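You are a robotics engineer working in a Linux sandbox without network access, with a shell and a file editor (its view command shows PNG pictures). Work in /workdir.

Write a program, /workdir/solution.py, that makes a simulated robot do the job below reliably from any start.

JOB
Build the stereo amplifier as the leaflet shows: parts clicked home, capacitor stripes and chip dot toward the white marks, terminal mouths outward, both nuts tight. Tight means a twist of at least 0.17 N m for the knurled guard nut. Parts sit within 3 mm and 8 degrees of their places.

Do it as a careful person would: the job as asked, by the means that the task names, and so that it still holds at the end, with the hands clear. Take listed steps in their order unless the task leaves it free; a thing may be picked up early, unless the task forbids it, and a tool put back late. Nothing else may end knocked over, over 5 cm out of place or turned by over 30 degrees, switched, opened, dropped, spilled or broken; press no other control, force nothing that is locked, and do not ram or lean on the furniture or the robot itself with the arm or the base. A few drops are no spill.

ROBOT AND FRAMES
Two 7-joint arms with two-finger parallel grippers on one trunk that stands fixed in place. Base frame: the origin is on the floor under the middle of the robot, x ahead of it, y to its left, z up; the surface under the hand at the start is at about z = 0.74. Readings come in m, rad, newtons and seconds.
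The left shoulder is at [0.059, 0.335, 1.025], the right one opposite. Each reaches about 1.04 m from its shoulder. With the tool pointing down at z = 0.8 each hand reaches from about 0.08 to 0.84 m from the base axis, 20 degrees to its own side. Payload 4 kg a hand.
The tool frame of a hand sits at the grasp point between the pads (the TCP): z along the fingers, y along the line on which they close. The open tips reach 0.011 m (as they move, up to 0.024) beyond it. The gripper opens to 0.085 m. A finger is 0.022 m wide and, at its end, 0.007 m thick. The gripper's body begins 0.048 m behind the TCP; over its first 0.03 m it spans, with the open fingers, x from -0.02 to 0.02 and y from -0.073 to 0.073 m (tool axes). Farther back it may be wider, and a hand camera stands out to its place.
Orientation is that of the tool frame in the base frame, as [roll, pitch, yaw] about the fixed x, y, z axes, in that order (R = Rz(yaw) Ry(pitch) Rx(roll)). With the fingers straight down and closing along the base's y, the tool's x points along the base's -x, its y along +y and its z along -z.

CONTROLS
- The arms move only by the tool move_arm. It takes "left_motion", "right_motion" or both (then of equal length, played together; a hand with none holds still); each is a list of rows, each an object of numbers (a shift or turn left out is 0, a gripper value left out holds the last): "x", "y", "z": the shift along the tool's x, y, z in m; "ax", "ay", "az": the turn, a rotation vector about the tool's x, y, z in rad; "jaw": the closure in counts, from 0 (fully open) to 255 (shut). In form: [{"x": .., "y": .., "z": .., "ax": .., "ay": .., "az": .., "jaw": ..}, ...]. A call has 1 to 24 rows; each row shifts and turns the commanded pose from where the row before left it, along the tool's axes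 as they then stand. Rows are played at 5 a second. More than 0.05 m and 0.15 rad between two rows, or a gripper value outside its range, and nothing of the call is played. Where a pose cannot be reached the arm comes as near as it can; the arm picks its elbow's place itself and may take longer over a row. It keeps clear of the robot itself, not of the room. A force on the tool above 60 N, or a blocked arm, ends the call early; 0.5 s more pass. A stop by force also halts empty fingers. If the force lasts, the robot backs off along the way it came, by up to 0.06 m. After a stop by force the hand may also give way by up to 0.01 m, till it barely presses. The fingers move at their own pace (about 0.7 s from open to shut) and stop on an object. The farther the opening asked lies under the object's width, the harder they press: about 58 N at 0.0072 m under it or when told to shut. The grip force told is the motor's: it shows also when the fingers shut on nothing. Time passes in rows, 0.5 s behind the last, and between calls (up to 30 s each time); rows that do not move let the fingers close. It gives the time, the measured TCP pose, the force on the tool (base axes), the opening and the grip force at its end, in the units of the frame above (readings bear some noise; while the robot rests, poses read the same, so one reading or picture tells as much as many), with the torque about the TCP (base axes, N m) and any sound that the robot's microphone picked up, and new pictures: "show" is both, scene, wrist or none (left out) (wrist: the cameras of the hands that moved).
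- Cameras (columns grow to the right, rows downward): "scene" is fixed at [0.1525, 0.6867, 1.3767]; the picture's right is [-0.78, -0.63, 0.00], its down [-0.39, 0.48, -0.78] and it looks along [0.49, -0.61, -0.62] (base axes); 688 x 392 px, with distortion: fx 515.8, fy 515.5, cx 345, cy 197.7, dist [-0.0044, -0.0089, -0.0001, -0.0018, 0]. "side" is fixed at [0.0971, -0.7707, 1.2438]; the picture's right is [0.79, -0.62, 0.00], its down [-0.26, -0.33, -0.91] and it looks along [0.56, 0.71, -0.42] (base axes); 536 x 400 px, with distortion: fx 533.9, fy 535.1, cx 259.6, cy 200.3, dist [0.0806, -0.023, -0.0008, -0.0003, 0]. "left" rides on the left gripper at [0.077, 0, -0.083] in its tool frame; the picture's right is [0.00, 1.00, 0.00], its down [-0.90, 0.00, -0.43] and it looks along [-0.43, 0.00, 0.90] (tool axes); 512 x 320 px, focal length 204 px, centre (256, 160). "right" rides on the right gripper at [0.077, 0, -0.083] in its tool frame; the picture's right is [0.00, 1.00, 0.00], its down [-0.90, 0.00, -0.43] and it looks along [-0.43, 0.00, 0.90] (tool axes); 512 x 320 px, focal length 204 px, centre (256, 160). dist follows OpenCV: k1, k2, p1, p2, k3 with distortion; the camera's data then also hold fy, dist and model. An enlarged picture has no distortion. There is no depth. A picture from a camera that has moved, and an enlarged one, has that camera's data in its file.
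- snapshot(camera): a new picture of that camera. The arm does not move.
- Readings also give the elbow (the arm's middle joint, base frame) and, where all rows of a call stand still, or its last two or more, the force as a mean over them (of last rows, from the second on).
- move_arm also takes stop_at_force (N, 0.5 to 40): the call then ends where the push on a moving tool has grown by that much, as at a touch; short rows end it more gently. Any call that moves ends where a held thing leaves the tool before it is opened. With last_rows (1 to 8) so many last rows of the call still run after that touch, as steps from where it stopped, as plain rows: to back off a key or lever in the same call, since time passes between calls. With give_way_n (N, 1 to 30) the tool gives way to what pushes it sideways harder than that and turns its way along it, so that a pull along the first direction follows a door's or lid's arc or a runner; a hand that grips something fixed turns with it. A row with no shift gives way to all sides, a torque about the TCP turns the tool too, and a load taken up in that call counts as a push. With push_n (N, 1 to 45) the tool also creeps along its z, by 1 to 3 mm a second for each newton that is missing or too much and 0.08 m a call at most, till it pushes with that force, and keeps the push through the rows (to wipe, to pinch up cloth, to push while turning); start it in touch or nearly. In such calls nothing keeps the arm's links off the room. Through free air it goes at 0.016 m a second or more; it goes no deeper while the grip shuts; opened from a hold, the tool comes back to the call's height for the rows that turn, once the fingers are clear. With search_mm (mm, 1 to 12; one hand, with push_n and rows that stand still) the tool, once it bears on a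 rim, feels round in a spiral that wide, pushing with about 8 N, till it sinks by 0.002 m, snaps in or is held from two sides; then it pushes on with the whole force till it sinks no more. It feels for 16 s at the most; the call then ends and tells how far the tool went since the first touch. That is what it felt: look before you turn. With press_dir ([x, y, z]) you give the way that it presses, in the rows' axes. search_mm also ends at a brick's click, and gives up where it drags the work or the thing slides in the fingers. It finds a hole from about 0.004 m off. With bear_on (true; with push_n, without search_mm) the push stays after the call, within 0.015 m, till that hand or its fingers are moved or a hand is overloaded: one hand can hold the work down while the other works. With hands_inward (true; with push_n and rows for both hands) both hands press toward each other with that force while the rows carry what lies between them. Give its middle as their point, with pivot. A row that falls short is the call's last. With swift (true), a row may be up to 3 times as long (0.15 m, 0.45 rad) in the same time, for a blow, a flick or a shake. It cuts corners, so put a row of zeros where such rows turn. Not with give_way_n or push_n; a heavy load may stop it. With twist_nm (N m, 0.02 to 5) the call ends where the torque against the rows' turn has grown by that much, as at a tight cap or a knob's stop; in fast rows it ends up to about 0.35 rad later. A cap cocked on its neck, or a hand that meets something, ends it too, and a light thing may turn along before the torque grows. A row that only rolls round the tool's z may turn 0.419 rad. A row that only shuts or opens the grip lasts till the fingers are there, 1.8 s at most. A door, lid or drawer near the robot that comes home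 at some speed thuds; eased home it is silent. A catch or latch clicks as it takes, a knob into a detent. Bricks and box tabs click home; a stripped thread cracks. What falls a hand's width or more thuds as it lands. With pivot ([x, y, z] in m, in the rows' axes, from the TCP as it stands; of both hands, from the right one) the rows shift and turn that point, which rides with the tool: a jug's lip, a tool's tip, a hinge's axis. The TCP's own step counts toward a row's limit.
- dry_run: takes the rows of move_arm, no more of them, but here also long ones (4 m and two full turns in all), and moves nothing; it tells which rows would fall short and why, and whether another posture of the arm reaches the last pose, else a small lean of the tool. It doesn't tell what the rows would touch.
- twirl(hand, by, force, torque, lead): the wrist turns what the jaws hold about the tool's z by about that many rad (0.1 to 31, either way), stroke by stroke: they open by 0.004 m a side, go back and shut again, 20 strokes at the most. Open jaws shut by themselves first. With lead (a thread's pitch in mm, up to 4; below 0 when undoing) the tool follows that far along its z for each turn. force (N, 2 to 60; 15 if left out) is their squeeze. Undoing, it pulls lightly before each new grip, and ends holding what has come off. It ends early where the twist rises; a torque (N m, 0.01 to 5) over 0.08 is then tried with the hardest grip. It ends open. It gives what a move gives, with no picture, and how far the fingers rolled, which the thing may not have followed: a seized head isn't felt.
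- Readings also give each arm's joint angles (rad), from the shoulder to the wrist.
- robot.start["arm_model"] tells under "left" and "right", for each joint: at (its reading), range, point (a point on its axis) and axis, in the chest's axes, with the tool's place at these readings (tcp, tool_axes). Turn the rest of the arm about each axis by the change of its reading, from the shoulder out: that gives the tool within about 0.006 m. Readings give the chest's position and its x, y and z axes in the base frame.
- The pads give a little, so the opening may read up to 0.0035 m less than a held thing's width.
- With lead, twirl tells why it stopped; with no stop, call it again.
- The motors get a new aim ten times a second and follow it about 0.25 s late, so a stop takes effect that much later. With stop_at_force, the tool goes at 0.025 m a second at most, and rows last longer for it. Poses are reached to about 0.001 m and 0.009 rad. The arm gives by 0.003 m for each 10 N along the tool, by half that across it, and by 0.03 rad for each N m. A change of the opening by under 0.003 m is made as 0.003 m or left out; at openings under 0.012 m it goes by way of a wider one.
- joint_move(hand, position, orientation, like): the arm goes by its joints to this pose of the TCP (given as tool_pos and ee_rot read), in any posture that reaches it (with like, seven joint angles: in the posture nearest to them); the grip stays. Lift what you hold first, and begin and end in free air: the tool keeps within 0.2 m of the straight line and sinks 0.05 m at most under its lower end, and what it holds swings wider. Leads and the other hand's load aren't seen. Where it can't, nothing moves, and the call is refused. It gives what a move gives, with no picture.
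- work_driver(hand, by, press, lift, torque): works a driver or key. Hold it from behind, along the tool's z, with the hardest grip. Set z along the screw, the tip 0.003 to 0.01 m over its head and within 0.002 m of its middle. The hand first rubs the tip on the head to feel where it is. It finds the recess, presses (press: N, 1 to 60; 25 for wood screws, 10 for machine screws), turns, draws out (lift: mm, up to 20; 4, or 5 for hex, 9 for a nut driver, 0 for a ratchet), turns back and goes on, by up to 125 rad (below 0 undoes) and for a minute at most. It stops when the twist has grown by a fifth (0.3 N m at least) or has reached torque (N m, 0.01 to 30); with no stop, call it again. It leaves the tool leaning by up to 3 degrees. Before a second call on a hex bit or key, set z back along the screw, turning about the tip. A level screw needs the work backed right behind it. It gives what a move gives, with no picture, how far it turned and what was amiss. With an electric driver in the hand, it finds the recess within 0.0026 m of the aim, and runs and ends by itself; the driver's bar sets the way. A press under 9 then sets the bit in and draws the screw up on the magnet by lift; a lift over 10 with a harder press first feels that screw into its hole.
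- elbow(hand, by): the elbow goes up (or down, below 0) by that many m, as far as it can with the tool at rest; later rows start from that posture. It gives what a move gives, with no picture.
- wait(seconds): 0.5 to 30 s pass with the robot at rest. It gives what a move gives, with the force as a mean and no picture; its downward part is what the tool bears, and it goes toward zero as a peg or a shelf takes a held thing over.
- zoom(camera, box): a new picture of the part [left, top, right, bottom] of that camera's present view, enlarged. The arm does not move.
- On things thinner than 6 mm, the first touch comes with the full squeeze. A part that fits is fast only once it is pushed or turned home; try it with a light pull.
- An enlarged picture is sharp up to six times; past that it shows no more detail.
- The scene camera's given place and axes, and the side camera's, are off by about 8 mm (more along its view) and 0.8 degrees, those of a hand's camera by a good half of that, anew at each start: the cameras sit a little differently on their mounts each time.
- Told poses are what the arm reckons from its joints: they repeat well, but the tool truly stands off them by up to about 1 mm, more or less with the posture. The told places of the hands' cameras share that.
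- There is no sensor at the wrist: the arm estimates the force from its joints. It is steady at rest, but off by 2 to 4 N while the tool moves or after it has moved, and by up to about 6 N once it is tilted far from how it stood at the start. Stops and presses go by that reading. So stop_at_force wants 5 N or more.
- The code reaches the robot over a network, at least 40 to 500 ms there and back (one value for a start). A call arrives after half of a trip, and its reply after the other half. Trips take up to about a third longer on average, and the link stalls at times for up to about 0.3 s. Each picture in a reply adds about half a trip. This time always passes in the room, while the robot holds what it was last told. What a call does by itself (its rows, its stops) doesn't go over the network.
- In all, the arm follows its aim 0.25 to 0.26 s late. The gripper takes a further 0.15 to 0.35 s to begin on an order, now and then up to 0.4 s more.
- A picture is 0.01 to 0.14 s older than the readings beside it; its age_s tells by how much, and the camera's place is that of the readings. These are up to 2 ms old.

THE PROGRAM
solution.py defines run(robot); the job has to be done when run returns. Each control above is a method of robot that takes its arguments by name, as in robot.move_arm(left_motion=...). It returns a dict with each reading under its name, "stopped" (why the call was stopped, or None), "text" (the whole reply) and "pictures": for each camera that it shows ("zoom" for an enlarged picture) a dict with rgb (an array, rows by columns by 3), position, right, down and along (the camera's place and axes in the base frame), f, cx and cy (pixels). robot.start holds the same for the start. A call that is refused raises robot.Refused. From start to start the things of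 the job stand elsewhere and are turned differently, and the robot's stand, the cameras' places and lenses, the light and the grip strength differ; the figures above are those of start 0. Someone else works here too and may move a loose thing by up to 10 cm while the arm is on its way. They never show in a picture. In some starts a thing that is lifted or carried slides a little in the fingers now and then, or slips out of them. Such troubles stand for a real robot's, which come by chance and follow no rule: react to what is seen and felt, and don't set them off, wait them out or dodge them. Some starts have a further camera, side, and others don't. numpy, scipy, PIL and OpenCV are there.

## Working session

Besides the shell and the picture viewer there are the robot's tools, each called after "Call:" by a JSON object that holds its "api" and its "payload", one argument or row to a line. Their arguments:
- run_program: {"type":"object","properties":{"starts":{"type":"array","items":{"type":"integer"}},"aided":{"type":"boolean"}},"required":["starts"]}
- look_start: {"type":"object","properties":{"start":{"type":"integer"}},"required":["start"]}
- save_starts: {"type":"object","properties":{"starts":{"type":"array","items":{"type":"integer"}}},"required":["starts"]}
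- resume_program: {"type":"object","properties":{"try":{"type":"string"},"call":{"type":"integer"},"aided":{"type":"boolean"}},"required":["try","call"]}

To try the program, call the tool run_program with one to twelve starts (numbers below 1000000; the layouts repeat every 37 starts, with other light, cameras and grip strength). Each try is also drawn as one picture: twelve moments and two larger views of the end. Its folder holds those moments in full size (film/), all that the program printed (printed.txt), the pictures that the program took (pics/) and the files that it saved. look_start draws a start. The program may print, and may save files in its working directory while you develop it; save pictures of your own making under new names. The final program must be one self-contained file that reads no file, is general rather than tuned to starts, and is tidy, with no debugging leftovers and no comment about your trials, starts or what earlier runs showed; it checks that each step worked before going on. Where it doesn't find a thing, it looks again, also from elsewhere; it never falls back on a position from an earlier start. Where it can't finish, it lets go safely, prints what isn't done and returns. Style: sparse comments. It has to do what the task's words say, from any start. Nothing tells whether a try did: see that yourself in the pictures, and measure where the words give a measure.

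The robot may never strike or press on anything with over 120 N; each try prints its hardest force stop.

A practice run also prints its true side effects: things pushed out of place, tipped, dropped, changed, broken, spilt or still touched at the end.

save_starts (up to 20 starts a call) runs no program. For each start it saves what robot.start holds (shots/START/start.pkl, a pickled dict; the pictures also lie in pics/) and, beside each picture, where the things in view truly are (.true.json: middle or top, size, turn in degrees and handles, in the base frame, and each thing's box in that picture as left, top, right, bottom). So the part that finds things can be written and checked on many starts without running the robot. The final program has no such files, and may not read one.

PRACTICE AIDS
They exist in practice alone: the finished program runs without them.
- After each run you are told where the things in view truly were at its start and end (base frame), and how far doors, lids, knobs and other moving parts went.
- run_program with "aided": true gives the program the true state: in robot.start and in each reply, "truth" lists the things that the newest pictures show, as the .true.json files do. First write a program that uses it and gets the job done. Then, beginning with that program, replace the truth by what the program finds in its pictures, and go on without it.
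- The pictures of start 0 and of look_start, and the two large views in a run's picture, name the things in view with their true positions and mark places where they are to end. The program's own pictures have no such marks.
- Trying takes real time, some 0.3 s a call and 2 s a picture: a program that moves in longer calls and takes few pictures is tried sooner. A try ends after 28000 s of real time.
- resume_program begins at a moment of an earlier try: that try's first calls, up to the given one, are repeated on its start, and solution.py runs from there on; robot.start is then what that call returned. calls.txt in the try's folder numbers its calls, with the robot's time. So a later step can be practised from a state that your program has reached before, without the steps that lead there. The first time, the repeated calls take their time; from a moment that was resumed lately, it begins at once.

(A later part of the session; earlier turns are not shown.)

```bash
cd /workdir; sed -n 155,186p src/b_shapes.py; cat src/d_*.py src/e_*.py
```

```text
        shape.prism(oblong(29.6, 1.35, 0, (k - 3.5) * 4.38), 4.2, 22.1, "glossy", traced="st")
    for y in (-22.1, 22.1):
        shape.mark(circle(2.25, 0, y, 12), 2, 4.2, None)
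    return shape.finish(2)


def plate_shape():
    shape = Shape().prism(oblong(46, 218), 0, 5, "glossy")
    for y, radius in ((-97, 2.8), (97, 2.8), (-32, 5), (-16, 5), (0, 5), (16, 5), (32, 5)):
        shape.mark(circle(radius, 0, y, 12), 2, 5, None)
    return shape.finish(2)


def lettered_box(width, depth, height, letters):
    shape = Shape().prism(oblong(width, depth), 0, height, "plain", "glossy")
    return shape.mark(oblong(*letters), 2, height, "rough", traced=False).finish()


def bored(shape, radius, bottom, top=None):
    shape.mark(circle(radius, corners=12), 2, bottom, None, -1)
    return (shape if top is None else shape.mark(circle(radius, corners=12), 2, top, None)).finish()


def sleeve_shape():
    return bored(Shape().prism(circle(6.5), 0, 41.3, "plain"), 2.8, 0, 41.3)


def nut_shape():
    shape = Shape().prism(circle(6.15), 0, 4.05, "glossy", traced="bs").prism(circle(10.75), 4.05, 12.5, "glossy")
    return bored(shape, 2.85, 0, 12.5)




# ---------------------------------------------------------------- what stands on the bench

class Relief:
    """The heights of things on a grid of 1 mm, to keep the hands clear of them."""
    CORNER, SIZE = np.array([-0.48, -0.85]), np.array([900, 1750])

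    def __init__(self, heights=None):
        self.heights = np.full(self.SIZE, TABLE, np.float32) if heights is None else heights.copy()
        self.grown = {}

    def cells(self, points):
        return np.clip(np.rint((points[..., :2] - self.CORNER) / MM), 0, self.SIZE - 1).astype(np.int32)

    def cover(self, points):
        outline = cv2.convexHull(self.cells(points)[:, ::-1].copy())
        x, y, width, depth = cv2.boundingRect(outline)
        mask = cv2.fillConvexPoly(np.zeros((depth, width), np.uint8), outline - [x, y], 1) > 0
        patch = self.heights[y:y + depth, x:x + width]
        patch[mask] = np.maximum(patch[mask], points[:, 2].max())
        self.grown = {}

    def add(self, shape, pose=HERE):
        for corners in shape.corners:
            self.cover(apply(pose, corners))
        return self

    def height(self, points, margin=0):
        """The highest thing within margin (mm) of each point."""
        if margin not in self.grown:
            self.grown[margin] = cv2.dilate(self.heights, disc(margin) if margin < 5 else np.ones((2 * margin + 1,) * 2))
        cells = self.cells(points)
        return self.grown[margin][cells[..., 0], cells[..., 1]]

    def room(self, points, margin):
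        return (points[..., 2] - self.height(points, margin)).min(-1, initial=1)

    def admits(self, R, spots, opening):
        """At which of the spots the hand may stand, so turned, with its fingers close to things."""
        fingers, body = (points @ R.T for points in hand_points(round(opening / MM)))
        free = np.ones(len(spots), bool)
        for points, margin, room in ((fingers[np.argsort(fingers[:, 2])[:8]], 1, 1.1), (fingers, 1, 1.1), (body, 9, 4)):
            if free.any():
                points = points[points[:, 2] + spots[free, 2].min() < self.highest(spots[0], points) + room * MM]
                free[free] = self.room(spots[free, None] + points, margin) > room * MM
        return free

    def highest(self, spot, points):
        (x0, y0), (x1, y1) = self.cells(spot + np.array([points.min(0) - 0.06, points.max(0) + 0.06]))
        return self.heights[x0:x1 + 1:2, y0:y1 + 1:2].max()

    def passes(self, poses, opening, load=NOTHING):
        """Whether the hand and its load keep well away from things."""
        fingers, body = hand_points(round(opening / MM))
        return self.room(apply(poses, np.vstack([fingers[::3], body, load])), 14) > 12 * MM

    def lets_see(self, point, eyes):
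        rays = point + (eyes[:, None] - point) * np.linspace(0.05, 1, 40)[:, None]
        return self.room(rays, 3) > -1 * MM


def bare_bench(leaflet):
    relief = Relief().add(MAT_SHAPE).add(HOLDERS)
    for x in np.arange(0, 180, 0.7):
        z = min(x / 150, 1) * 258 + 5
        relief.cover(apply(leaflet, np.array([[x - 2, -215, z], [x - 2, 215, z]]) * MM))
    relief.cover(np.array([[x, y, 1.0] for x in (WALL, 1) for y in (-1, 1)]))
    return relief


def grounded(kind, pose):
    """A measured pose, made level where it nearly is, and by how much it then floats over the table or the mat."""
    up = max(FACES, key=lambda face: face @ pose[2, :3])
    if not kind.folds and abs(pose[2, 2]) < 0.5:
        up = unit(pose[2, :3] * [1, 1, 0])
    if angle(up, pose[2, :3]) < 3.5 * DEG:
        R = turn_onto(pose[:3, :3] @ up, EZ) @ pose[:3, :3]
        pose = frame(R, apply(pose, kind.shape.middle) - R @ kind.shape.middle)
    lowest = apply(pose, kind.shape.hull)[:, 2].min()
    float_by = min((lowest - level - 0.15 * MM for level in (TABLE, MAT)), key=abs)
    return pose, float_by * (abs(float_by) < 3.5 * MM)


class Thing:
    """Something on the bench. kind and pose are None till it is recognised; place is set once it is built in."""

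    def __init__(self, spot, outline=None, doubt=0.0):
        self.spot, self.outline, self.doubt = spot, outline, doubt
        self.kind = self.pose = self.place = None
        self.error = 0.0

    def see(self, kind, pose):
        self.kind, (self.pose, self.error) = kind, grounded(kind, pose)
        self.spot = apply(self.pose, kind.shape.middle)
        return self

    @property
    def true_pose(self):
        """The pose without the error that the arm makes in the height of the bench."""
        return shifted(self.pose, -EZ * self.error)

    def add_to(self, relief):
        if self.kind:
            relief.add(self.kind.shape, self.true_pose)
        else:
            relief.cover(np.c_[self.outline, np.full(len(self.outline), self.spot[2] + 0.04)])


# ---------------------------------------------------------------- the arms

TIGHT = 0.26  # N m, with a margin for the error of the arm's estimate


class Trouble(Exception):
    """A step didn't work out; the caller looks again and tries anew."""


class OutOfReach(Trouble):
    pass


class Gone(Trouble):
    """A part isn't where it was."""


class Blocked(Trouble):
    """The hand met something that it didn't know of."""


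class Shifted(Trouble):
    """The board isn't where it was."""


class Stuck(Exception):
    """The job can't be finished."""


def lean_and_yaw(R):
    lean = turn_onto(-EZ, R[:, 2])
    flat = lean.T @ R @ DOWN
    return turn_vector(lean), np.arctan2(flat[1, 0], flat[0, 0])


def wrapped(a):
    return (a + np.pi) % (2 * np.pi) - np.pi


def between(A, B, share, yaw_change):
    (lean0, yaw0), (lean1, _) = lean_and_yaw(A[:3, :3]), lean_and_yaw(B[:3, :3])
    R = turn(lean0 + (lean1 - lean0) * share) @ spin(yaw0 + yaw_change * share) @ DOWN
    return frame(R, A[:3, 3] + (B[:3, 3] - A[:3, 3]) * share)


def line(A, B, yaw_change=None, pace=1.0):
    """Poses from A to B, near enough to each other to be played as rows."""
    (lean0, yaw0), (lean1, yaw1) = lean_and_yaw(A[:3, :3]), lean_and_yaw(B[:3, :3])
    change = wrapped(yaw1 - yaw0) if yaw_change is None else yaw_change
    turning = abs(change) + np.linalg.norm(lean1 - lean0)
    count = int(max(np.linalg.norm(B[:3, 3] - A[:3, 3]) / 0.04, turning / 0.14) / pace) + 1
    return [between(A, B, share, change) for share in np.arange(1, count + 1) / count]


class Arm:
    """One arm, with its poses in the frame on which both arms agree."""
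    UPPER, FORE, WRIST, SWIVEL = 0.421, 0.314, 0.3095, 0.2
    EASY = -0.45, 0.35, -0.8, 1.6, 0.25, 1.35

    def __init__(self, robot, hand):
        self.robot, self.hand = robot, hand
        self.side = 1 if hand == "left" else -1
        start = robot.start
        self.shoulder = np.array(start["chest position"]) + np.array(start["arm_model"][hand]["point"][1])
        self.agreed, self.mount = np.eye(4), np.eye(4)
        self.holding, self.snaps = 0.0, 0
        self.note(start)
        self.aim = self.tool
        self.camera = inverse(self.tool) @ View(start["pictures"][hand]).told
        lens = start["pictures"][hand]
        self.f, self.centre = lens["f"], np.array([lens["cx"], lens["cy"]])
        self.size = np.array(lens["rgb"].shape[1::-1])

    def note(self, reply):
        hand = self.hand
        self.reply = reply
        told = frame(Rotation.from_euler("xyz", reply[hand + "_ee_rot"]).as_matrix(), reply[hand + "_tool_pos"])
        self.tool = self.agreed @ told
        self.opening = reply[hand + "_gripper_width"]
        self.joints = np.array(reply[hand + "_joint angles"])
        self.elbow = np.array(reply[hand + "_elbow"])
        self.force = np.array(reply.get(hand + "_mean force", reply[hand + "_force"]))
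        self.snaps += bool(re.search("heard:.*(snap|click)", reply.get("text", "")))
        if 'heard' in reply.get('text', ''): log('HEARD', self.hand, extra(reply))
        if self.holding and ("left the tool" in (reply["stopped"] or "") or self.opening < self.holding - 4 * MM):
            log('SLIP', self.hand, self.tool[:3, 3] * 1e3, self.opening * 1e3, self.holding * 1e3, extra(reply))
            self.holding, self.aim = 0.0, self.tool
            raise Gone("the part slipped out")
        return reply

    def order(self, control, **arguments):
        try:
            return self.note(getattr(self.robot, control)(**arguments))
        except self.robot.Refused as refusal:
            raise OutOfReach(str(refusal))

    def agree(self, correction):
        self.agreed, self.shoulder = correction @ self.agreed, apply(correction, self.shoulder)
        self.tool, self.aim = correction @ self.tool, correction @ self.aim

    def elbow_circle(self, wrist):
        span = wrist - self.shoulder
        distance = np.linalg.norm(span, axis=-1)
        u = span / distance[..., None]
        up = unit(EZ - u * u[..., 2:])
        cos = np.clip((self.UPPER ** 2 + distance ** 2 - self.FORE ** 2) / (2 * self.UPPER * distance), -1, 1)
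        return distance, u * cos[..., None], up, self.side * np.cross(up, u), np.sqrt(1 - cos ** 2)[..., None]

    def swivel(self):
        _, _, up, out, _ = self.elbow_circle(self.tool[:3, 3] - self.WRIST * self.tool[:3, 2])
        upper = apply(self.agreed, self.elbow) - self.shoulder
        return np.arctan2(upper @ out, upper @ up)

    def posture(self, T, swivel=SWIVEL):
        """Stretch, wrist bend, wrist roll and forearm heading for tool poses, from a plain model of the arm."""
        y, z = T[..., :3, 1], T[..., :3, 2]
        wrist = T[..., :3, 3] - self.WRIST * z
        distance, forward, up, out, sin = self.elbow_circle(wrist)
        fore = unit(wrist - self.shoulder - self.UPPER * (forward + sin * (np.cos(swivel) * up + np.sin(swivel) * out)))
        hinge = unit(np.cross(fore, z))
        roll = wrapped(np.pi + self.side * np.arctan2((np.cross(hinge, y) * z).sum(-1), (hinge * y).sum(-1)))
        return distance, np.arccos(np.clip((fore * z).sum(-1), -1, 1)), roll

    def strain(self, T):
        """0 for a pose that is easy to take, 1 and more for one that is likely out of reach."""
        distance, bend, roll = self.posture(T)
        wrist = T[..., :3, 3] - self.WRIST * T[..., :3, 2]
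        return np.max([0 * distance, (distance - 0.67) / 0.058, (0.40 - distance) / 0.08, (bend - 1.7) / 0.27,
                       (0.5 - bend) / 0.25, (np.abs(roll) - 2.5) / 0.42, (0.2 - wrist[..., 0] + self.shoulder[0]) / 0.08,
                       np.minimum(wrist[..., 2] - SHELF + 0.02, wrist[..., 0] + 0.08) / 0.02], 0)

    def twist(self):
        """How far the arm is from its easy posture; above 1 it is cramped, or its wrist is bent the other way."""
        return max(abs(self.swivel() - self.SWIVEL) / 0.8, np.abs(self.joints[[0, 2, 4]]).max() / 2.2, 2 * (self.joints[5] < 0))

    def rows(self, poses):
        steps = [gap(before, pose) for before, pose in zip([self.aim, *poses], poses)]
        return [dict(zip(("x", "y", "z", "ax", "ay", "az"), map(float, step))) for step in steps]

    def reaches(self, poses):
        """Whether the arm can follow the poses from where it is."""
        poses = poses[::-1][::(len(poses) - 1) // 24 + 1][::-1]
        try:
            text = self.robot.dry_run(**{self.hand + "_motion": self.rows(poses)})["text"]
            if "fall short" in text: log('SHORT', self.hand, len(poses), self.strain(np.array(poses)).max(), self.swivel(), self.joints, re.sub(r'row (\d+, )+', 'row ', text)[:200])
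            return "fall short" not in text
        except self.robot.Refused:
            return False

    def play(self, poses, opening=None, **options):
        """Follows the poses; gives the last reply, early if a call was stopped."""
        for first in range(0, len(poses), 24):
            part = poses[first:first + 24]
            rows = self.rows(part)
            if opening is not None and first == 0:
                rows[0]["jaw"] = round(np.interp(opening, [0, 0.0088, 0.0285, 0.0525, 0.085], [255, 230, 170, 100, 0]))
            reply = self.order("move_arm", **{self.hand + "_motion": rows}, **options)
            self.aim = part[-1]
            if reply["stopped"] or "out of reach" in reply["text"]:
                self.aim = self.tool
                break
        return reply

    def follow(self, poses, opening=None):
        reply = self.play(poses, opening)
        miss = gap(poses[-1], self.tool)
        if reply["stopped"] or np.linalg.norm(miss[:3]) > 0.01 or np.linalg.norm(miss[3:]) > 0.08:
            log('FOLLOW', miss * 1e3, self.force, self.joints, extra(reply))
            self.give_way()
            failure = OutOfReach if "out of reach" in reply["text"] else Blocked
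            raise failure(f"the {self.hand} hand didn't get where it should")

    def settle(self, goal, tolerance=0.25 * MM):
        """Goes to a pose nearby and takes up what the joints' friction leaves over."""
        self.follow(line(self.aim, goal) + [goal])
        for _ in range(3):
            miss = gap(self.tool, goal)
            if np.linalg.norm(miss[:3]) + 0.04 * np.linalg.norm(miss[3:]) < tolerance:
                break
            self.follow([nudged(goal, 0.8 * miss)] * 2)
            self.aim = goal

    def rise(self, height):
        self.follow(line(self.aim, lifted(self.aim, height), pace=0.6))
        self.aim = self.tool

    def feel_down(self, level, force=6):
        """Lowers the TCP slowly to the level; gives how far above it the hand came to bear.

        The force reading errs in motion, so a touch has to be felt twice.
        """
        for _ in range(6):
            before = self.tool[2, 3]
            reply = self.play(line(self.aim, lifted(self.aim, level - self.aim[2, 3]), pace=0.1), stop_at_force=force)
            log('   feel', (self.tool[2, 3] - level) * 1e3, self.force, bool(reply['stopped']))
            if not reply["stopped"] or before - self.tool[2, 3] < MM:
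                break
        return self.tool[2, 3] - level

    def push(self, force, shift=0 * EZ, **options):
        """Pushes straight down. The arm's give would skew a plain push away from the shoulder."""
        way = self.tool[:3, :3].T @ unit(0.25 * unit((self.shoulder - self.tool[:3, 3]) * [1, 1, 0]) - EZ)
        poses = [shifted(self.aim, shift * share) for share in np.linspace(0, 1, 6 + int(np.linalg.norm(shift) / (4 * MM)))]
        reply = self.play(poses, push_n=force, press_dir=way.tolist(), **options)
        log('  push', force, options, self.tool[:3, 3] * 1e3, 'F', self.force, extra(reply))
        return reply

    def ease_off(self):
        self.push(2)
        self.aim = self.tool

    def give_way(self):
        """Yields till the hand presses on nothing, so that it is told to be where it is."""
        if np.linalg.norm(self.force) > 9:
            self.play([self.aim] * 8, give_way_n=6)
        self.aim = self.tool

    def grip(self, opening):
        self.holding = 0.0
        self.play([self.aim], opening)

    def twirl(self, by):
        """Turns a nut down till it is tight, or off if by is below 0; gives how far the fingers rolled."""
        self.holding = 0.0
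        reply = self.order("twirl", hand=self.hand, by=by, force=20, torque=TIGHT if by > 0 else 1.5 * TIGHT, lead=np.copysign(0.8, by))
        self.aim = self.tool
        log('twirl', self.tool[:3, 3] * 1e3, self.force, self.opening * 1e3, extra(reply))
        rolled = re.search(r"rolled: (-?[\d.]+)", reply["text"])
        return abs(float(rolled[1])) if rolled else 0.0

    def rest(self):
        self.order("wait", seconds=0.5)

    def routes(self, goal, relief, opening, load):
        """Ways to the goal: up, across at a level that clears everything, and down."""
        start = self.aim
        change = wrapped(lean_and_yaw(goal[:3, :3])[1] - lean_and_yaw(start[:3, :3])[1])
        winding = self.side * (self.joints[6] - wrapped(self.posture(goal)[2] + np.pi * (self.joints[5] < 0)))
        changes = sorted((change, change - np.copysign(2 * np.pi, change)), key=lambda c: abs(c - winding))
        middle = (start[:3, 3] + goal[:3, 3]) / 2
        easy = self.shoulder + [0.45, -0.1 * self.side, 0]
        for change, pull in itertools.product(changes, (0, 0.5, 1)):
            for level in min(start[2, 3], goal[2, 3]) + np.array([0, 15, 30, 50, 75, 100, 135, 175, 220]) * MM:
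                first, last = (lifted(T, max(level - T[2, 3], 0)) for T in (start, goal))
                half = between(first, last, 0.5, change)
                half[:2, 3] += pull * (easy - middle)[:2]
                half[:3, :3] = turn(-pull * lean_and_yaw(half[:3, :3])[0]) @ half[:3, :3]
                across = np.array([first, *line(first, half, change / 2, 0.35), *line(half, last, change / 2, 0.35)])
                if relief.passes(across, opening, load).all():
                    up = line(start, first) + [first] if level > start[2, 3] else []
                    down = [last] + line(last, goal) if level > goal[2, 3] else []
                    yield up + line(first, half, change / 2) + line(half, last, change / 2) + down
                    break

    def go(self, goal, relief, load=NOTHING, opening=None, onward=0.0):
        """Takes a way to the goal from whose end the hand can sink onward, if there is one."""
        for route in self.routes(goal, relief, max(self.opening, opening or 0), load):
            if self.reaches(route + [lifted(goal, -onward)]):
                self.follow(route, opening)
                return True
        return False

    def travel(self, goal, relief, load=NOTHING, opening=None, onward=0.0):
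        """Goes to the goal through free air."""
        self.tuck_elbow()
        if (self.holding or self.twist() < 1) and self.go(goal, relief, load, opening, onward):
            return
        if self.twist() > 0.5:
            self.unwind(relief, load)
            if self.go(goal, relief, load, opening, onward):
                return
        raise OutOfReach(f"the {self.hand} hand finds no way")

    def withdraw(self, offset, relief, load=NOTHING):
        """Goes to a spot before the shoulder, turned in any way that suits the arm."""
        lean, yaw = lean_and_yaw(self.aim[:3, :3])
        spot = self.shoulder + np.array(offset) * [1, self.side, 1]
        for kept, change in itertools.product((0, 1), (0, 0.9, -0.9, 1.8, -1.8, 3)):
            goal = frame(turn(kept * lean) @ spin(yaw + change) @ DOWN, spot)
            if (self.joints[5] < 0 or abs(self.posture(goal)[2]) < 2.5) and self.go(goal, relief, load):
                return
        raise OutOfReach(f"the {self.hand} hand finds no way back")

    def unwind(self, relief, load=NOTHING):
        """Brings the joints back to their easy posture, high over the table's near side."""
        log('UNWIND', self.hand, self.joints, self.swivel())
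        self.withdraw((0.36, -0.03, 0.02), relief, load)
        goal = frame(spin(self.side * 1.5) @ DOWN, self.tool[:3, 3])
        told, easy = inverse(self.agreed) @ goal, np.r_[self.EASY, self.posture(goal)[2]]
        flipped = wrapped(easy * [1, 1, 1, 1, 1, -1, 1] + [0, 0, 0, 0, np.pi, 0, np.pi])
        for like in (easy, flipped, easy):
            with contextlib.suppress(OutOfReach):
                self.order("joint_move", hand=self.hand, position=told[:3, 3].tolist(), like=like.tolist(),
                           orientation=Rotation.from_matrix(told[:3, :3]).as_euler("xyz").tolist())
                self.aim = self.tool
            log('unwound', self.joints, self.swivel(), self.twist())
            if self.twist() < 0.6:
                return

    def tuck_elbow(self):
        swivel = self.swivel()
        if swivel > 0.9:
            _, _, up, _, sin = self.elbow_circle(self.tool[:3, 3] - self.WRIST * self.tool[:3, 2])
            by = self.UPPER * sin[0] * up[2] * (np.cos(0.4) - np.cos(swivel))
            with contextlib.suppress(OutOfReach):
                self.order("elbow", hand=self.hand, by=float(by))

    def photo(self, point=None, width=None):
        """An enlarged picture, about `width` wide at the point; the whole picture without one."""
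        if point is None:
            picture = self.robot.snapshot(camera=self.hand)["pictures"][self.hand]
        else:
            local = apply(inverse(self.tool @ self.camera @ self.mount), point)
            wide = int(np.clip(self.f * width / local[2], 88, self.size[0])) // 8 * 8
            box = np.array([wide, wide * self.size[1] // self.size[0]])
            corner = np.clip(self.centre + self.f * local[:2] / local[2] - box / 2, 0, self.size - box).astype(int)
            picture = self.robot.zoom(camera=self.hand, box=[*map(int, corner), *map(int, corner + box)])["pictures"]["zoom"]
        view = View(picture, self.hand, self.opening)
        view.told = self.agreed @ view.told
        return self.placed(view)

    def placed(self, view):
        view.pose = view.told @ self.mount
        view.tool = view.told @ inverse(self.camera)
        view.screens = [(hand_screen(view.opening), view.tool)]
        return view
```

```bash
cd /workdir; cat src/f_*.py src/g_*.py
```

```text
# ---------------------------------------------------------------- finding the board and the loose things

def outlines_of(mask):
    return cv2.findContours(mask, cv2.RETR_EXTERNAL, cv2.CHAIN_APPROX_NONE)[0]


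def oblong_patch(view, mask, level, size):
    """The pose and the sides' lengths of the patch in the mask that is nearest to an oblong of that size."""
    mask = cv2.morphologyEx(mask.astype(np.uint8), cv2.MORPH_OPEN, disc(1))
    found = [(HERE, np.zeros(2))]
    for outline in sorted(outlines_of(mask), key=cv2.contourArea)[-4:]:
        patch = cv2.drawContours(0 * mask, [outline], 0, 1, -1)
        pixels = np.argwhere(cv2.morphologyEx(patch, cv2.MORPH_OPEN, disc(np.sqrt(patch.sum()) / 25)))[:, ::-1]
        if len(pixels) > 10:
            (x, y), sides, degrees = cv2.minAreaRect(view.onto_level(pixels, level)[:, :2].astype(np.float32))
            degrees += 90 * (sides[0] > sides[1])
            found.append((frame(spin(((degrees + 90) % 180 - 90) * DEG), [x, y, level]), np.sort(sides)))
    return min(found, key=lambda f: np.abs(np.log((f[1] / MM + 1) / size)).sum())


def blue_patch(view, level):
    r, g, b = np.moveaxis(cv2.GaussianBlur(view.rgb, (0, 0), 1) + 4.0, 2, 0)
    return oblong_patch(view, (b > 1.35 * r) & (b > 1.17 * g), level, BOARD_SIZE)


def orange_patch(view, level):
    stain = np.linalg.norm(tints(cv2.GaussianBlur(view.rgb, (0, 0), 1)) - PLATE.tint, axis=-1)
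    return oblong_patch(view, stain < 0.4, level, (PLATE.shape.high - PLATE.shape.low)[:2] / MM)


def tints(colours):
    colours = np.log(colours + 6.0)
    return colours[..., ::2] - colours[..., 1:2]


def fit_board(view, guess):
    fits = []
    for shift in ((0, 0, 0), (3, 0, 0), (-3, 0, 0), (0, 3, 0), (0, -3, 0), (0, 0, 5), (0, 0, -5)):
        start = shifted(guess, np.array(shift) * MM)
        rough = fit([view], BOARD_RIM, start, (6, 4, 2.5), (start, stiffness(5 * MM, 0.01)))
        fits.append(fit([view], BOARD, rough.pose, (2.5, 1.5, 1, 0.6)))
        if fits[-1].support > 0.7:
            break
    return max(fits, key=lambda f: f.support)


def fit_fingers(view, camera):
    """Where the camera sees its own hand."""
    pads, view.screens = pad_shape(view.opening), []
    starts = [view.tool @ frame(p=camera[:3, :3] @ shift * MM)
              for shift in itertools.product((-8, -4, 0, 4, 8), (-8, -4, 0, 4, 8), (-10, 0, 10))]
    best = max((fit([view], pads, T, (3, 2, 1), (T, stiffness(1, 0.002))) for T in starts), key=lambda f: f.support)
    return fit([view], pads, best.pose, (1, 0.6, 0.5), (best.pose, stiffness(1, 0.004)))


def solve_mount(sightings, finger_view, fingers, mount):
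    """The camera's true place on its hand, and the board's pose, that explain all sightings."""
    def misses(x):
        X, board = nudged(mount, x[:6]), nudged(sightings[0][1].pose, x[6:])
        rows = [gap(board, view.told @ X @ inverse(view.pose) @ seen.pose) / np.repeat([0.5 * MM, 0.002], 3)
                for view, seen in sightings]
        hand = finger_view.told @ X @ inverse(finger_view.pose) @ fingers.pose
        rows.append(gap(finger_view.tool, hand) / np.repeat([0.15 * MM, 0.01], 3))
        return np.concatenate(rows + [board[:2, 2] / 0.002])

    solved = least_squares(misses, np.zeros(12), x_scale=1e-3, loss="soft_l1")
    return nudged(mount, solved.x[:6]), nudged(sightings[0][1].pose, solved.x[6:]), solved.fun


def fit_plate(views):
    """The guard plate from two views, however it lies."""
    (low, other_low), (high, other_high) = ([orange_patch(view, level)[0] for view in views] for level in (0, 0.05))
    apart, rate = (low - other_low)[:2, 3], (high - other_high - low + other_low)[:2, 3]
    guess = orange_patch(views[0], np.clip(-0.05 * apart @ rate / (rate @ rate + 1e-9), TABLE, 0.05))[0]
    fits = []
    for along, pitch, roll in itertools.product((0, -10, 10), (0, -7, 7), (0, -15, 15)):
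        start = guess @ frame(turn(np.array([pitch, roll, 0]) * DEG), np.array([0, along, -3]) * MM)
        fits.append(fit(views, PLATE.shape, start, (6, 4, 2.5, 1.5, 1, 0.7), slack=0.3 * MM))
        if fits[-1].support > 0.75:
            break
    return max(fits, key=lambda f: f.support)


def fit_leaflet(views):
    starts = [frame(p=[x, y, TABLE + 0.002]) for x in (0.198, 0.21) for y in np.arange(0.001, 0.1, 0.015)]
    fits = [fit(views, LEAFLET, T, (10, 6, 4, 3), (T, stiffness([0.01, 0.01, 1e-4], [1e-4, 0.001, 0.01]))) for T in starts]
    return max(fits, key=lambda f: f.support)


Patch = namedtuple("Patch", "points width length cut tint")


def patches_of(view, odd, searched, stain, level):
    """The odd pixels as patches on a level, with their sizes in mm; small lumps are split off sprawling ones."""
    scale = view.scale(view.onto_level(view.size / 2, level)) * MM
    odd = cv2.morphologyEx((odd & searched).astype(np.uint8), cv2.MORPH_CLOSE, disc(5 * scale))
    border = cv2.erode(searched.astype(np.uint8), disc(2), borderValue=0) == 0
    outlines = list(outlines_of(odd))
    sprawling = [outline for outline in outlines if max(cv2.minAreaRect(outline)[1]) > 80 * scale]
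    lumps = cv2.morphologyEx(cv2.drawContours(0 * odd, sprawling, -1, 1, -1), cv2.MORPH_OPEN, disc(5 * scale))
    for outline in outlines + [lump for lump in outlines_of(lumps) if max(cv2.minAreaRect(lump)[1]) < 80 * scale]:
        width, length = np.sort(cv2.minAreaRect(outline)[1]) / scale
        if width > 9:
            mask = cv2.drawContours(0 * odd, [cv2.convexHull(outline) if length < 80 else outline], 0, 1, -1) > 0
            yield Patch(view.onto_level(view.pixels[mask], level), width, length, border[mask].any(), np.median(stain[mask]))


def changed_patches(view, before, board, known):
    """What on and about the chassis differs from a picture from the same place, and isn't known."""
    scale = view.scale(board[:3, 3]) * MM
    there = before.project(apply(inverse(board), view.onto_level(view.pixels, 0)))
    searched = ((there > 2) & (there < before.size - 3)).all(2)
    searched &= view.silhouette(CHASSIS, board, 15 * scale) | view.silhouette(HOLDERS, HERE, 15 * scale)
    for shape, pose in [*known, *view.screens]:
        searched &= ~view.silhouette(shape, pose, 2.5 * scale)
    new, old = (cv2.GaussianBlur(rgb.astype(np.float32), (0, 0), 0.8 * scale) + 8 for rgb in (view.rgb, sample(before.rgb, there)))
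    old *= np.median(new / old, (0, 1))
    change = np.maximum(new / cv2.dilate(old, disc(1.5 * scale)), cv2.erode(old, disc(1.5 * scale)) / new).max(2)
    return patches_of(view, change > 1.16, searched, np.log(change), 0.006)


def odd_patches(view, known):
    """What in the view is neither bare table, bare mat nor known."""
    scale, pixels = view.scale(view.onto_level(view.size / 2, TABLE)) * MM, view.pixels
    ground = view.onto_level(pixels, MAT)
    searched = (ground[..., 0] < WALL - 0.03) & (ground[..., 0] > -0.34) & (np.abs(ground[..., 1] - 0.04) < 0.72)
    for shape, pose in [*known, *view.screens]:
        searched &= ~view.silhouette(shape, pose, 4.5 * scale)
    beyond = (np.abs(ground - MAT_SHAPE.middle) - MAT_SHAPE.high + MAT_SHAPE.middle)[..., :2]
    inner, outer = beyond.max(2) < -0.007, ~view.silhouette(MAT_SHAPE, HERE, 5.5 * scale)
    image = cv2.GaussianBlur(view.rgb.astype(np.float32), (0, 0), 0.8 * scale) + 3
    light = image.mean(2)
    tint = np.log(image / light[..., None])
    sharp = light - cv2.GaussianBlur(light, (0, 0), 1.8 * scale)
    slopes = np.stack([cv2.Sobel(sharp, -1, dx, 1 - dx, scale=scale / 8) for dx in (1, 0)], -1)
    along_rim = unit(view.project(ground + np.eye(3)[beyond.argmin(2)] * MM) - pixels)
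    slope = np.linalg.norm(slopes, axis=2)
    slope = np.where(inner | outer, slope, np.abs((slopes * along_rim).sum(2)) - 0.25 * cv2.dilate(slope, disc(3)))
    stain = np.zeros_like(light)
    for region in (searched & inner, searched & outer):
        if region.any():
            stain[region] = np.linalg.norm(tint[region] - np.median(tint[region], 0), axis=1)
    odd = (stain > 0.12 + 5 / light) | (slope > 0.006 * light + 3 * np.median(slope))
    return patches_of(view, odd, searched, stain, MAT + 0.004)


# ---------------------------------------------------------------- telling the parts and their poses

SIGHTS = directions(300)


@functools.lru_cache(None)
def sketch(shape, sight):
    """A few of the edge points seen from one of the SIGHTS, about the middle, each with a point next to it."""
    index, _ = shape.visible_edges(shape.middle + 0.2 * SIGHTS[sight])
    index = index[np.linspace(0, len(index) - 1, 64).astype(int)]
    return np.stack([shape.edge[index], shape.edge[index] + shape.tangent[index] * MM]) - shape.middle


class Scan:
    """A view's edges by direction at a pixel a millimetre, to slide shapes over. Floors are in mm above the table."""
    REACH, RIM = 27, 40
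    GROUND = np.array([(x, y) for x in range(-20, 21) for y in range(-20, 21) if x * x + y * y < 450]) * MM

    def __init__(self, view, spot, floors):
        floor = int(np.median(floors))
        self.view, self.spot, self.floors = view, np.r_[spot[:2], TABLE + (floor + 9) * MM], floors
        self.origin, self.scale = view.project(self.spot), view.scale(self.spot) * MM
        strength, direction = view.ridges
        steps = np.arange(-self.REACH - self.RIM, self.REACH + self.RIM + 1) * self.scale
        pixels = self.origin + np.stack(np.meshgrid(steps, steps), -1)
        maps = []
        for k in range(8):
            along = strength * np.maximum(np.cos(2 * direction - k * np.pi / 4), 0) ** 2
            along = cv2.GaussianBlur(cv2.dilate(along, disc(0.9 * self.scale)), (0, 0), 0.5 * self.scale)
            along = sample(np.pad(along[1:-1, 1:-1], 1), pixels)
            maps.append(np.rint(170 * (along - 0.45 * cv2.blur(along, (9, 9))) + 80).astype(np.uint8))
        self.windows = np.lib.stride_tricks.sliding_window_view(np.array(maps), (2 * self.REACH + 1,) * 2, (1, 2))
        middles = np.array([np.insert(spot[:2] + self.GROUND, 2, TABLE + layer * MM, 1) for layer in range(max(floors) + 37)])
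        cells = np.rint((view.project(middles) - self.origin) / self.scale).clip(-self.REACH, self.REACH) + self.REACH
        self.cells = (cells @ [1, 2 * self.REACH + 1]).astype(int)
        self.tints = tints(sample(cv2.blur(view.rgb, (5, 5)), view.project(middles[[floor, floor + 7, floor + 15]])).reshape(-1, 3))

    def likeness(self, shape, R, layers):
        """How well the shape, so turned, matches with its middle over the GROUND, so many mm above the table."""
        sight = int((SIGHTS @ (R.T @ (self.view.pose[:3, 3] - self.spot))).argmax())
        here, beside = (self.view.project(self.spot + sketch(shape, sight) @ R.T) - self.origin) / self.scale
        way = np.rint(np.arctan2(*(beside - here).T[::-1]) * 8 / np.pi + 4).astype(int) % 8
        x, y = (np.rint(here).clip(-self.RIM, self.RIM).astype(int) + self.RIM).T
        return (self.windows[way, y, x].sum(0, dtype=np.uint16).ravel()[self.cells[layers]] / len(x) - 80) / 170


def sweep(scans, kind, turns, count):
    """The likeliest few poses of a kind that lies on one of the floors."""
    found = []
    for R in turns:
        layers = scans[0].floors + round(-((kind.shape.hull - kind.shape.middle) @ R[2]).min() / MM)
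        likeness = sum(scan.likeness(kind.shape, R, layers) for scan in scans) / len(scans)
        k, cell = np.unravel_index(likeness.argmax(), likeness.shape)
        middle = np.r_[scans[0].spot[:2] + Scan.GROUND[cell], TABLE + layers[k] * MM]
        found.append((likeness[k, cell], frame(R, middle - R @ kind.shape.middle)))
    poses = []
    for likeness, pose in sorted(found, key=lambda f: -f[0])[:40 * count]:
        if len(poses) < count and not any(kind.alike(pose, other, 3 * MM, 25 * DEG) for _, other in poses):
            poses.append((likeness, pose))
    return poses


def merit(kind, seen, screens):
    """How much speaks for a fit: edges where the part has them, none where it is plain, and its tint."""
    shape = kind.shape
    points, normals, paints = shape.skin
    total, colours = 0.0, []
    for edges, pose in seen.matches:
        view = edges.view
        eye, scale = apply(inverse(pose), view.pose[:3, 3]), view.scale(pose[:3, 3]) * MM
        shown = (unit(eye - points) * normals).sum(1) > 0.2
        shown[shown] = ~shape.hides(points[shown], eye) & view.shows(apply(pose, points[shown]), screens=screens)
        if shown.any() and len(edges.points):
            rims, pixels = view.project(apply(pose, edges.points)), view.project(apply(pose, points[shown]))
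            support, printed = edges.support(pose), shape.printed[edges.index]
            contrast = sample(cv2.dilate(view.bold, disc(0.3 * scale)), rims[None])[0]
            total += np.where(printed, 2 * (support * np.sqrt(contrast) - 0.45), support - 0.45).sum()
            apart = np.linalg.norm(pixels[:, None] - rims, axis=2).min(1) > 1.1 * scale
            near, around = (sample(cv2.dilate(view.bold, disc(r * scale)), pixels[None])[0] for r in (0.4, 0.9))
            own = sample(view.rgb, pixels[None])[0]
            pale = np.clip(own.mean(1) / (np.median(own.mean(1)) + 3) - 1.3, 0, 1)
            evidence = {"plain": 0.08 - near, "rough": around - 0.4, "pale": pale - 0.4, "dark": 0.05 - 0.5 * pale}
            total += 2 * apart @ np.select([paints[shown] == paint for paint in evidence], list(evidence.values()))
            colours += list(own)
    stain = np.linalg.norm(np.median(tints(np.array(colours)), 0) - kind.tint) if colours else 1
    return total - 600 * max(stain - 0.2, 0) * len(seen.matches)


Guess = namedtuple("Guess", "kind pose support merit")


def rated(views, kind, pose, reaches=(2.5, 1.5, 0.8, 0.5), prior=None, screens=()):
    seen = fit(views, kind.shape, pose, reaches, prior, screens, slack=0.3 * MM)
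    return Guess(kind, seen.pose, seen.support, merit(kind, seen, screens) / len(views))


def convincing(guess):
    return guess.support > 0.66 and guess.merit > 24


def floors_round(spot, relief):
    """The levels on which a part near the spot may lie."""
    heights = np.rint((relief.height(spot[:2] + Scan.GROUND) - TABLE) / MM).astype(int)
    levels, counts = np.unique(heights.clip(0, 90), return_counts=True)
    floors = [level + by for level in levels[counts >= min(100, counts.max())] for by in (-1, 1)]
    return np.unique(floors + [-1, 1, 4, 7, 9] * int(levels[0] < 10))


def recognise(views, spot, floors, kinds, tilted=False, screens=()):
    """Guesses at the part near the spot, the best first."""
    scans, starts = [Scan(view, spot, floors) for view in views], []
    for kind in kinds:
        if max((np.linalg.norm(scan.tints - kind.tint, axis=1) < 0.27).sum() for scan in scans) > 60:
            turns = kind.tilts if tilted else kind.rests
            starts += [(likeness, kind, pose) for likeness, pose in sweep(scans, kind, turns, 12)]
    starts.sort(key=lambda start: -start[0])
    guesses = []
    for likeness, kind, pose in starts:
        own = [guess.support for guess in guesses if guess.kind is kind]
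        if len(own) < 1 + 2 * (likeness > starts[0][0] - 0.08) or max(own) > max(0.6, *(g.support - 0.1 for g in guesses)):
            guesses.append(rated(views, kind, pose, screens=screens))
    return sorted(guesses, key=lambda guess: -guess.merit)


def lead(guesses):
    """By how much the best guess beats those that differ from it."""
    best = guesses[0]
    rivals = [g.merit for g in guesses if g.kind is not best.kind or not g.kind.alike(g.pose, best.pose, 4 * MM, 20 * DEG)]
    return best.merit - max(rivals + [0])


def held_loosely(pose, axes, shift, tilt):
    """A prior for fit() whose shifts and tilts are told along other axes, about the part's origin."""
    Q = np.kron(np.eye(2), axes.T @ pose[:3, :3])
    return pose, Q.T @ stiffness(np.array(shift) * MM, np.array(tilt) * DEG) @ Q
```

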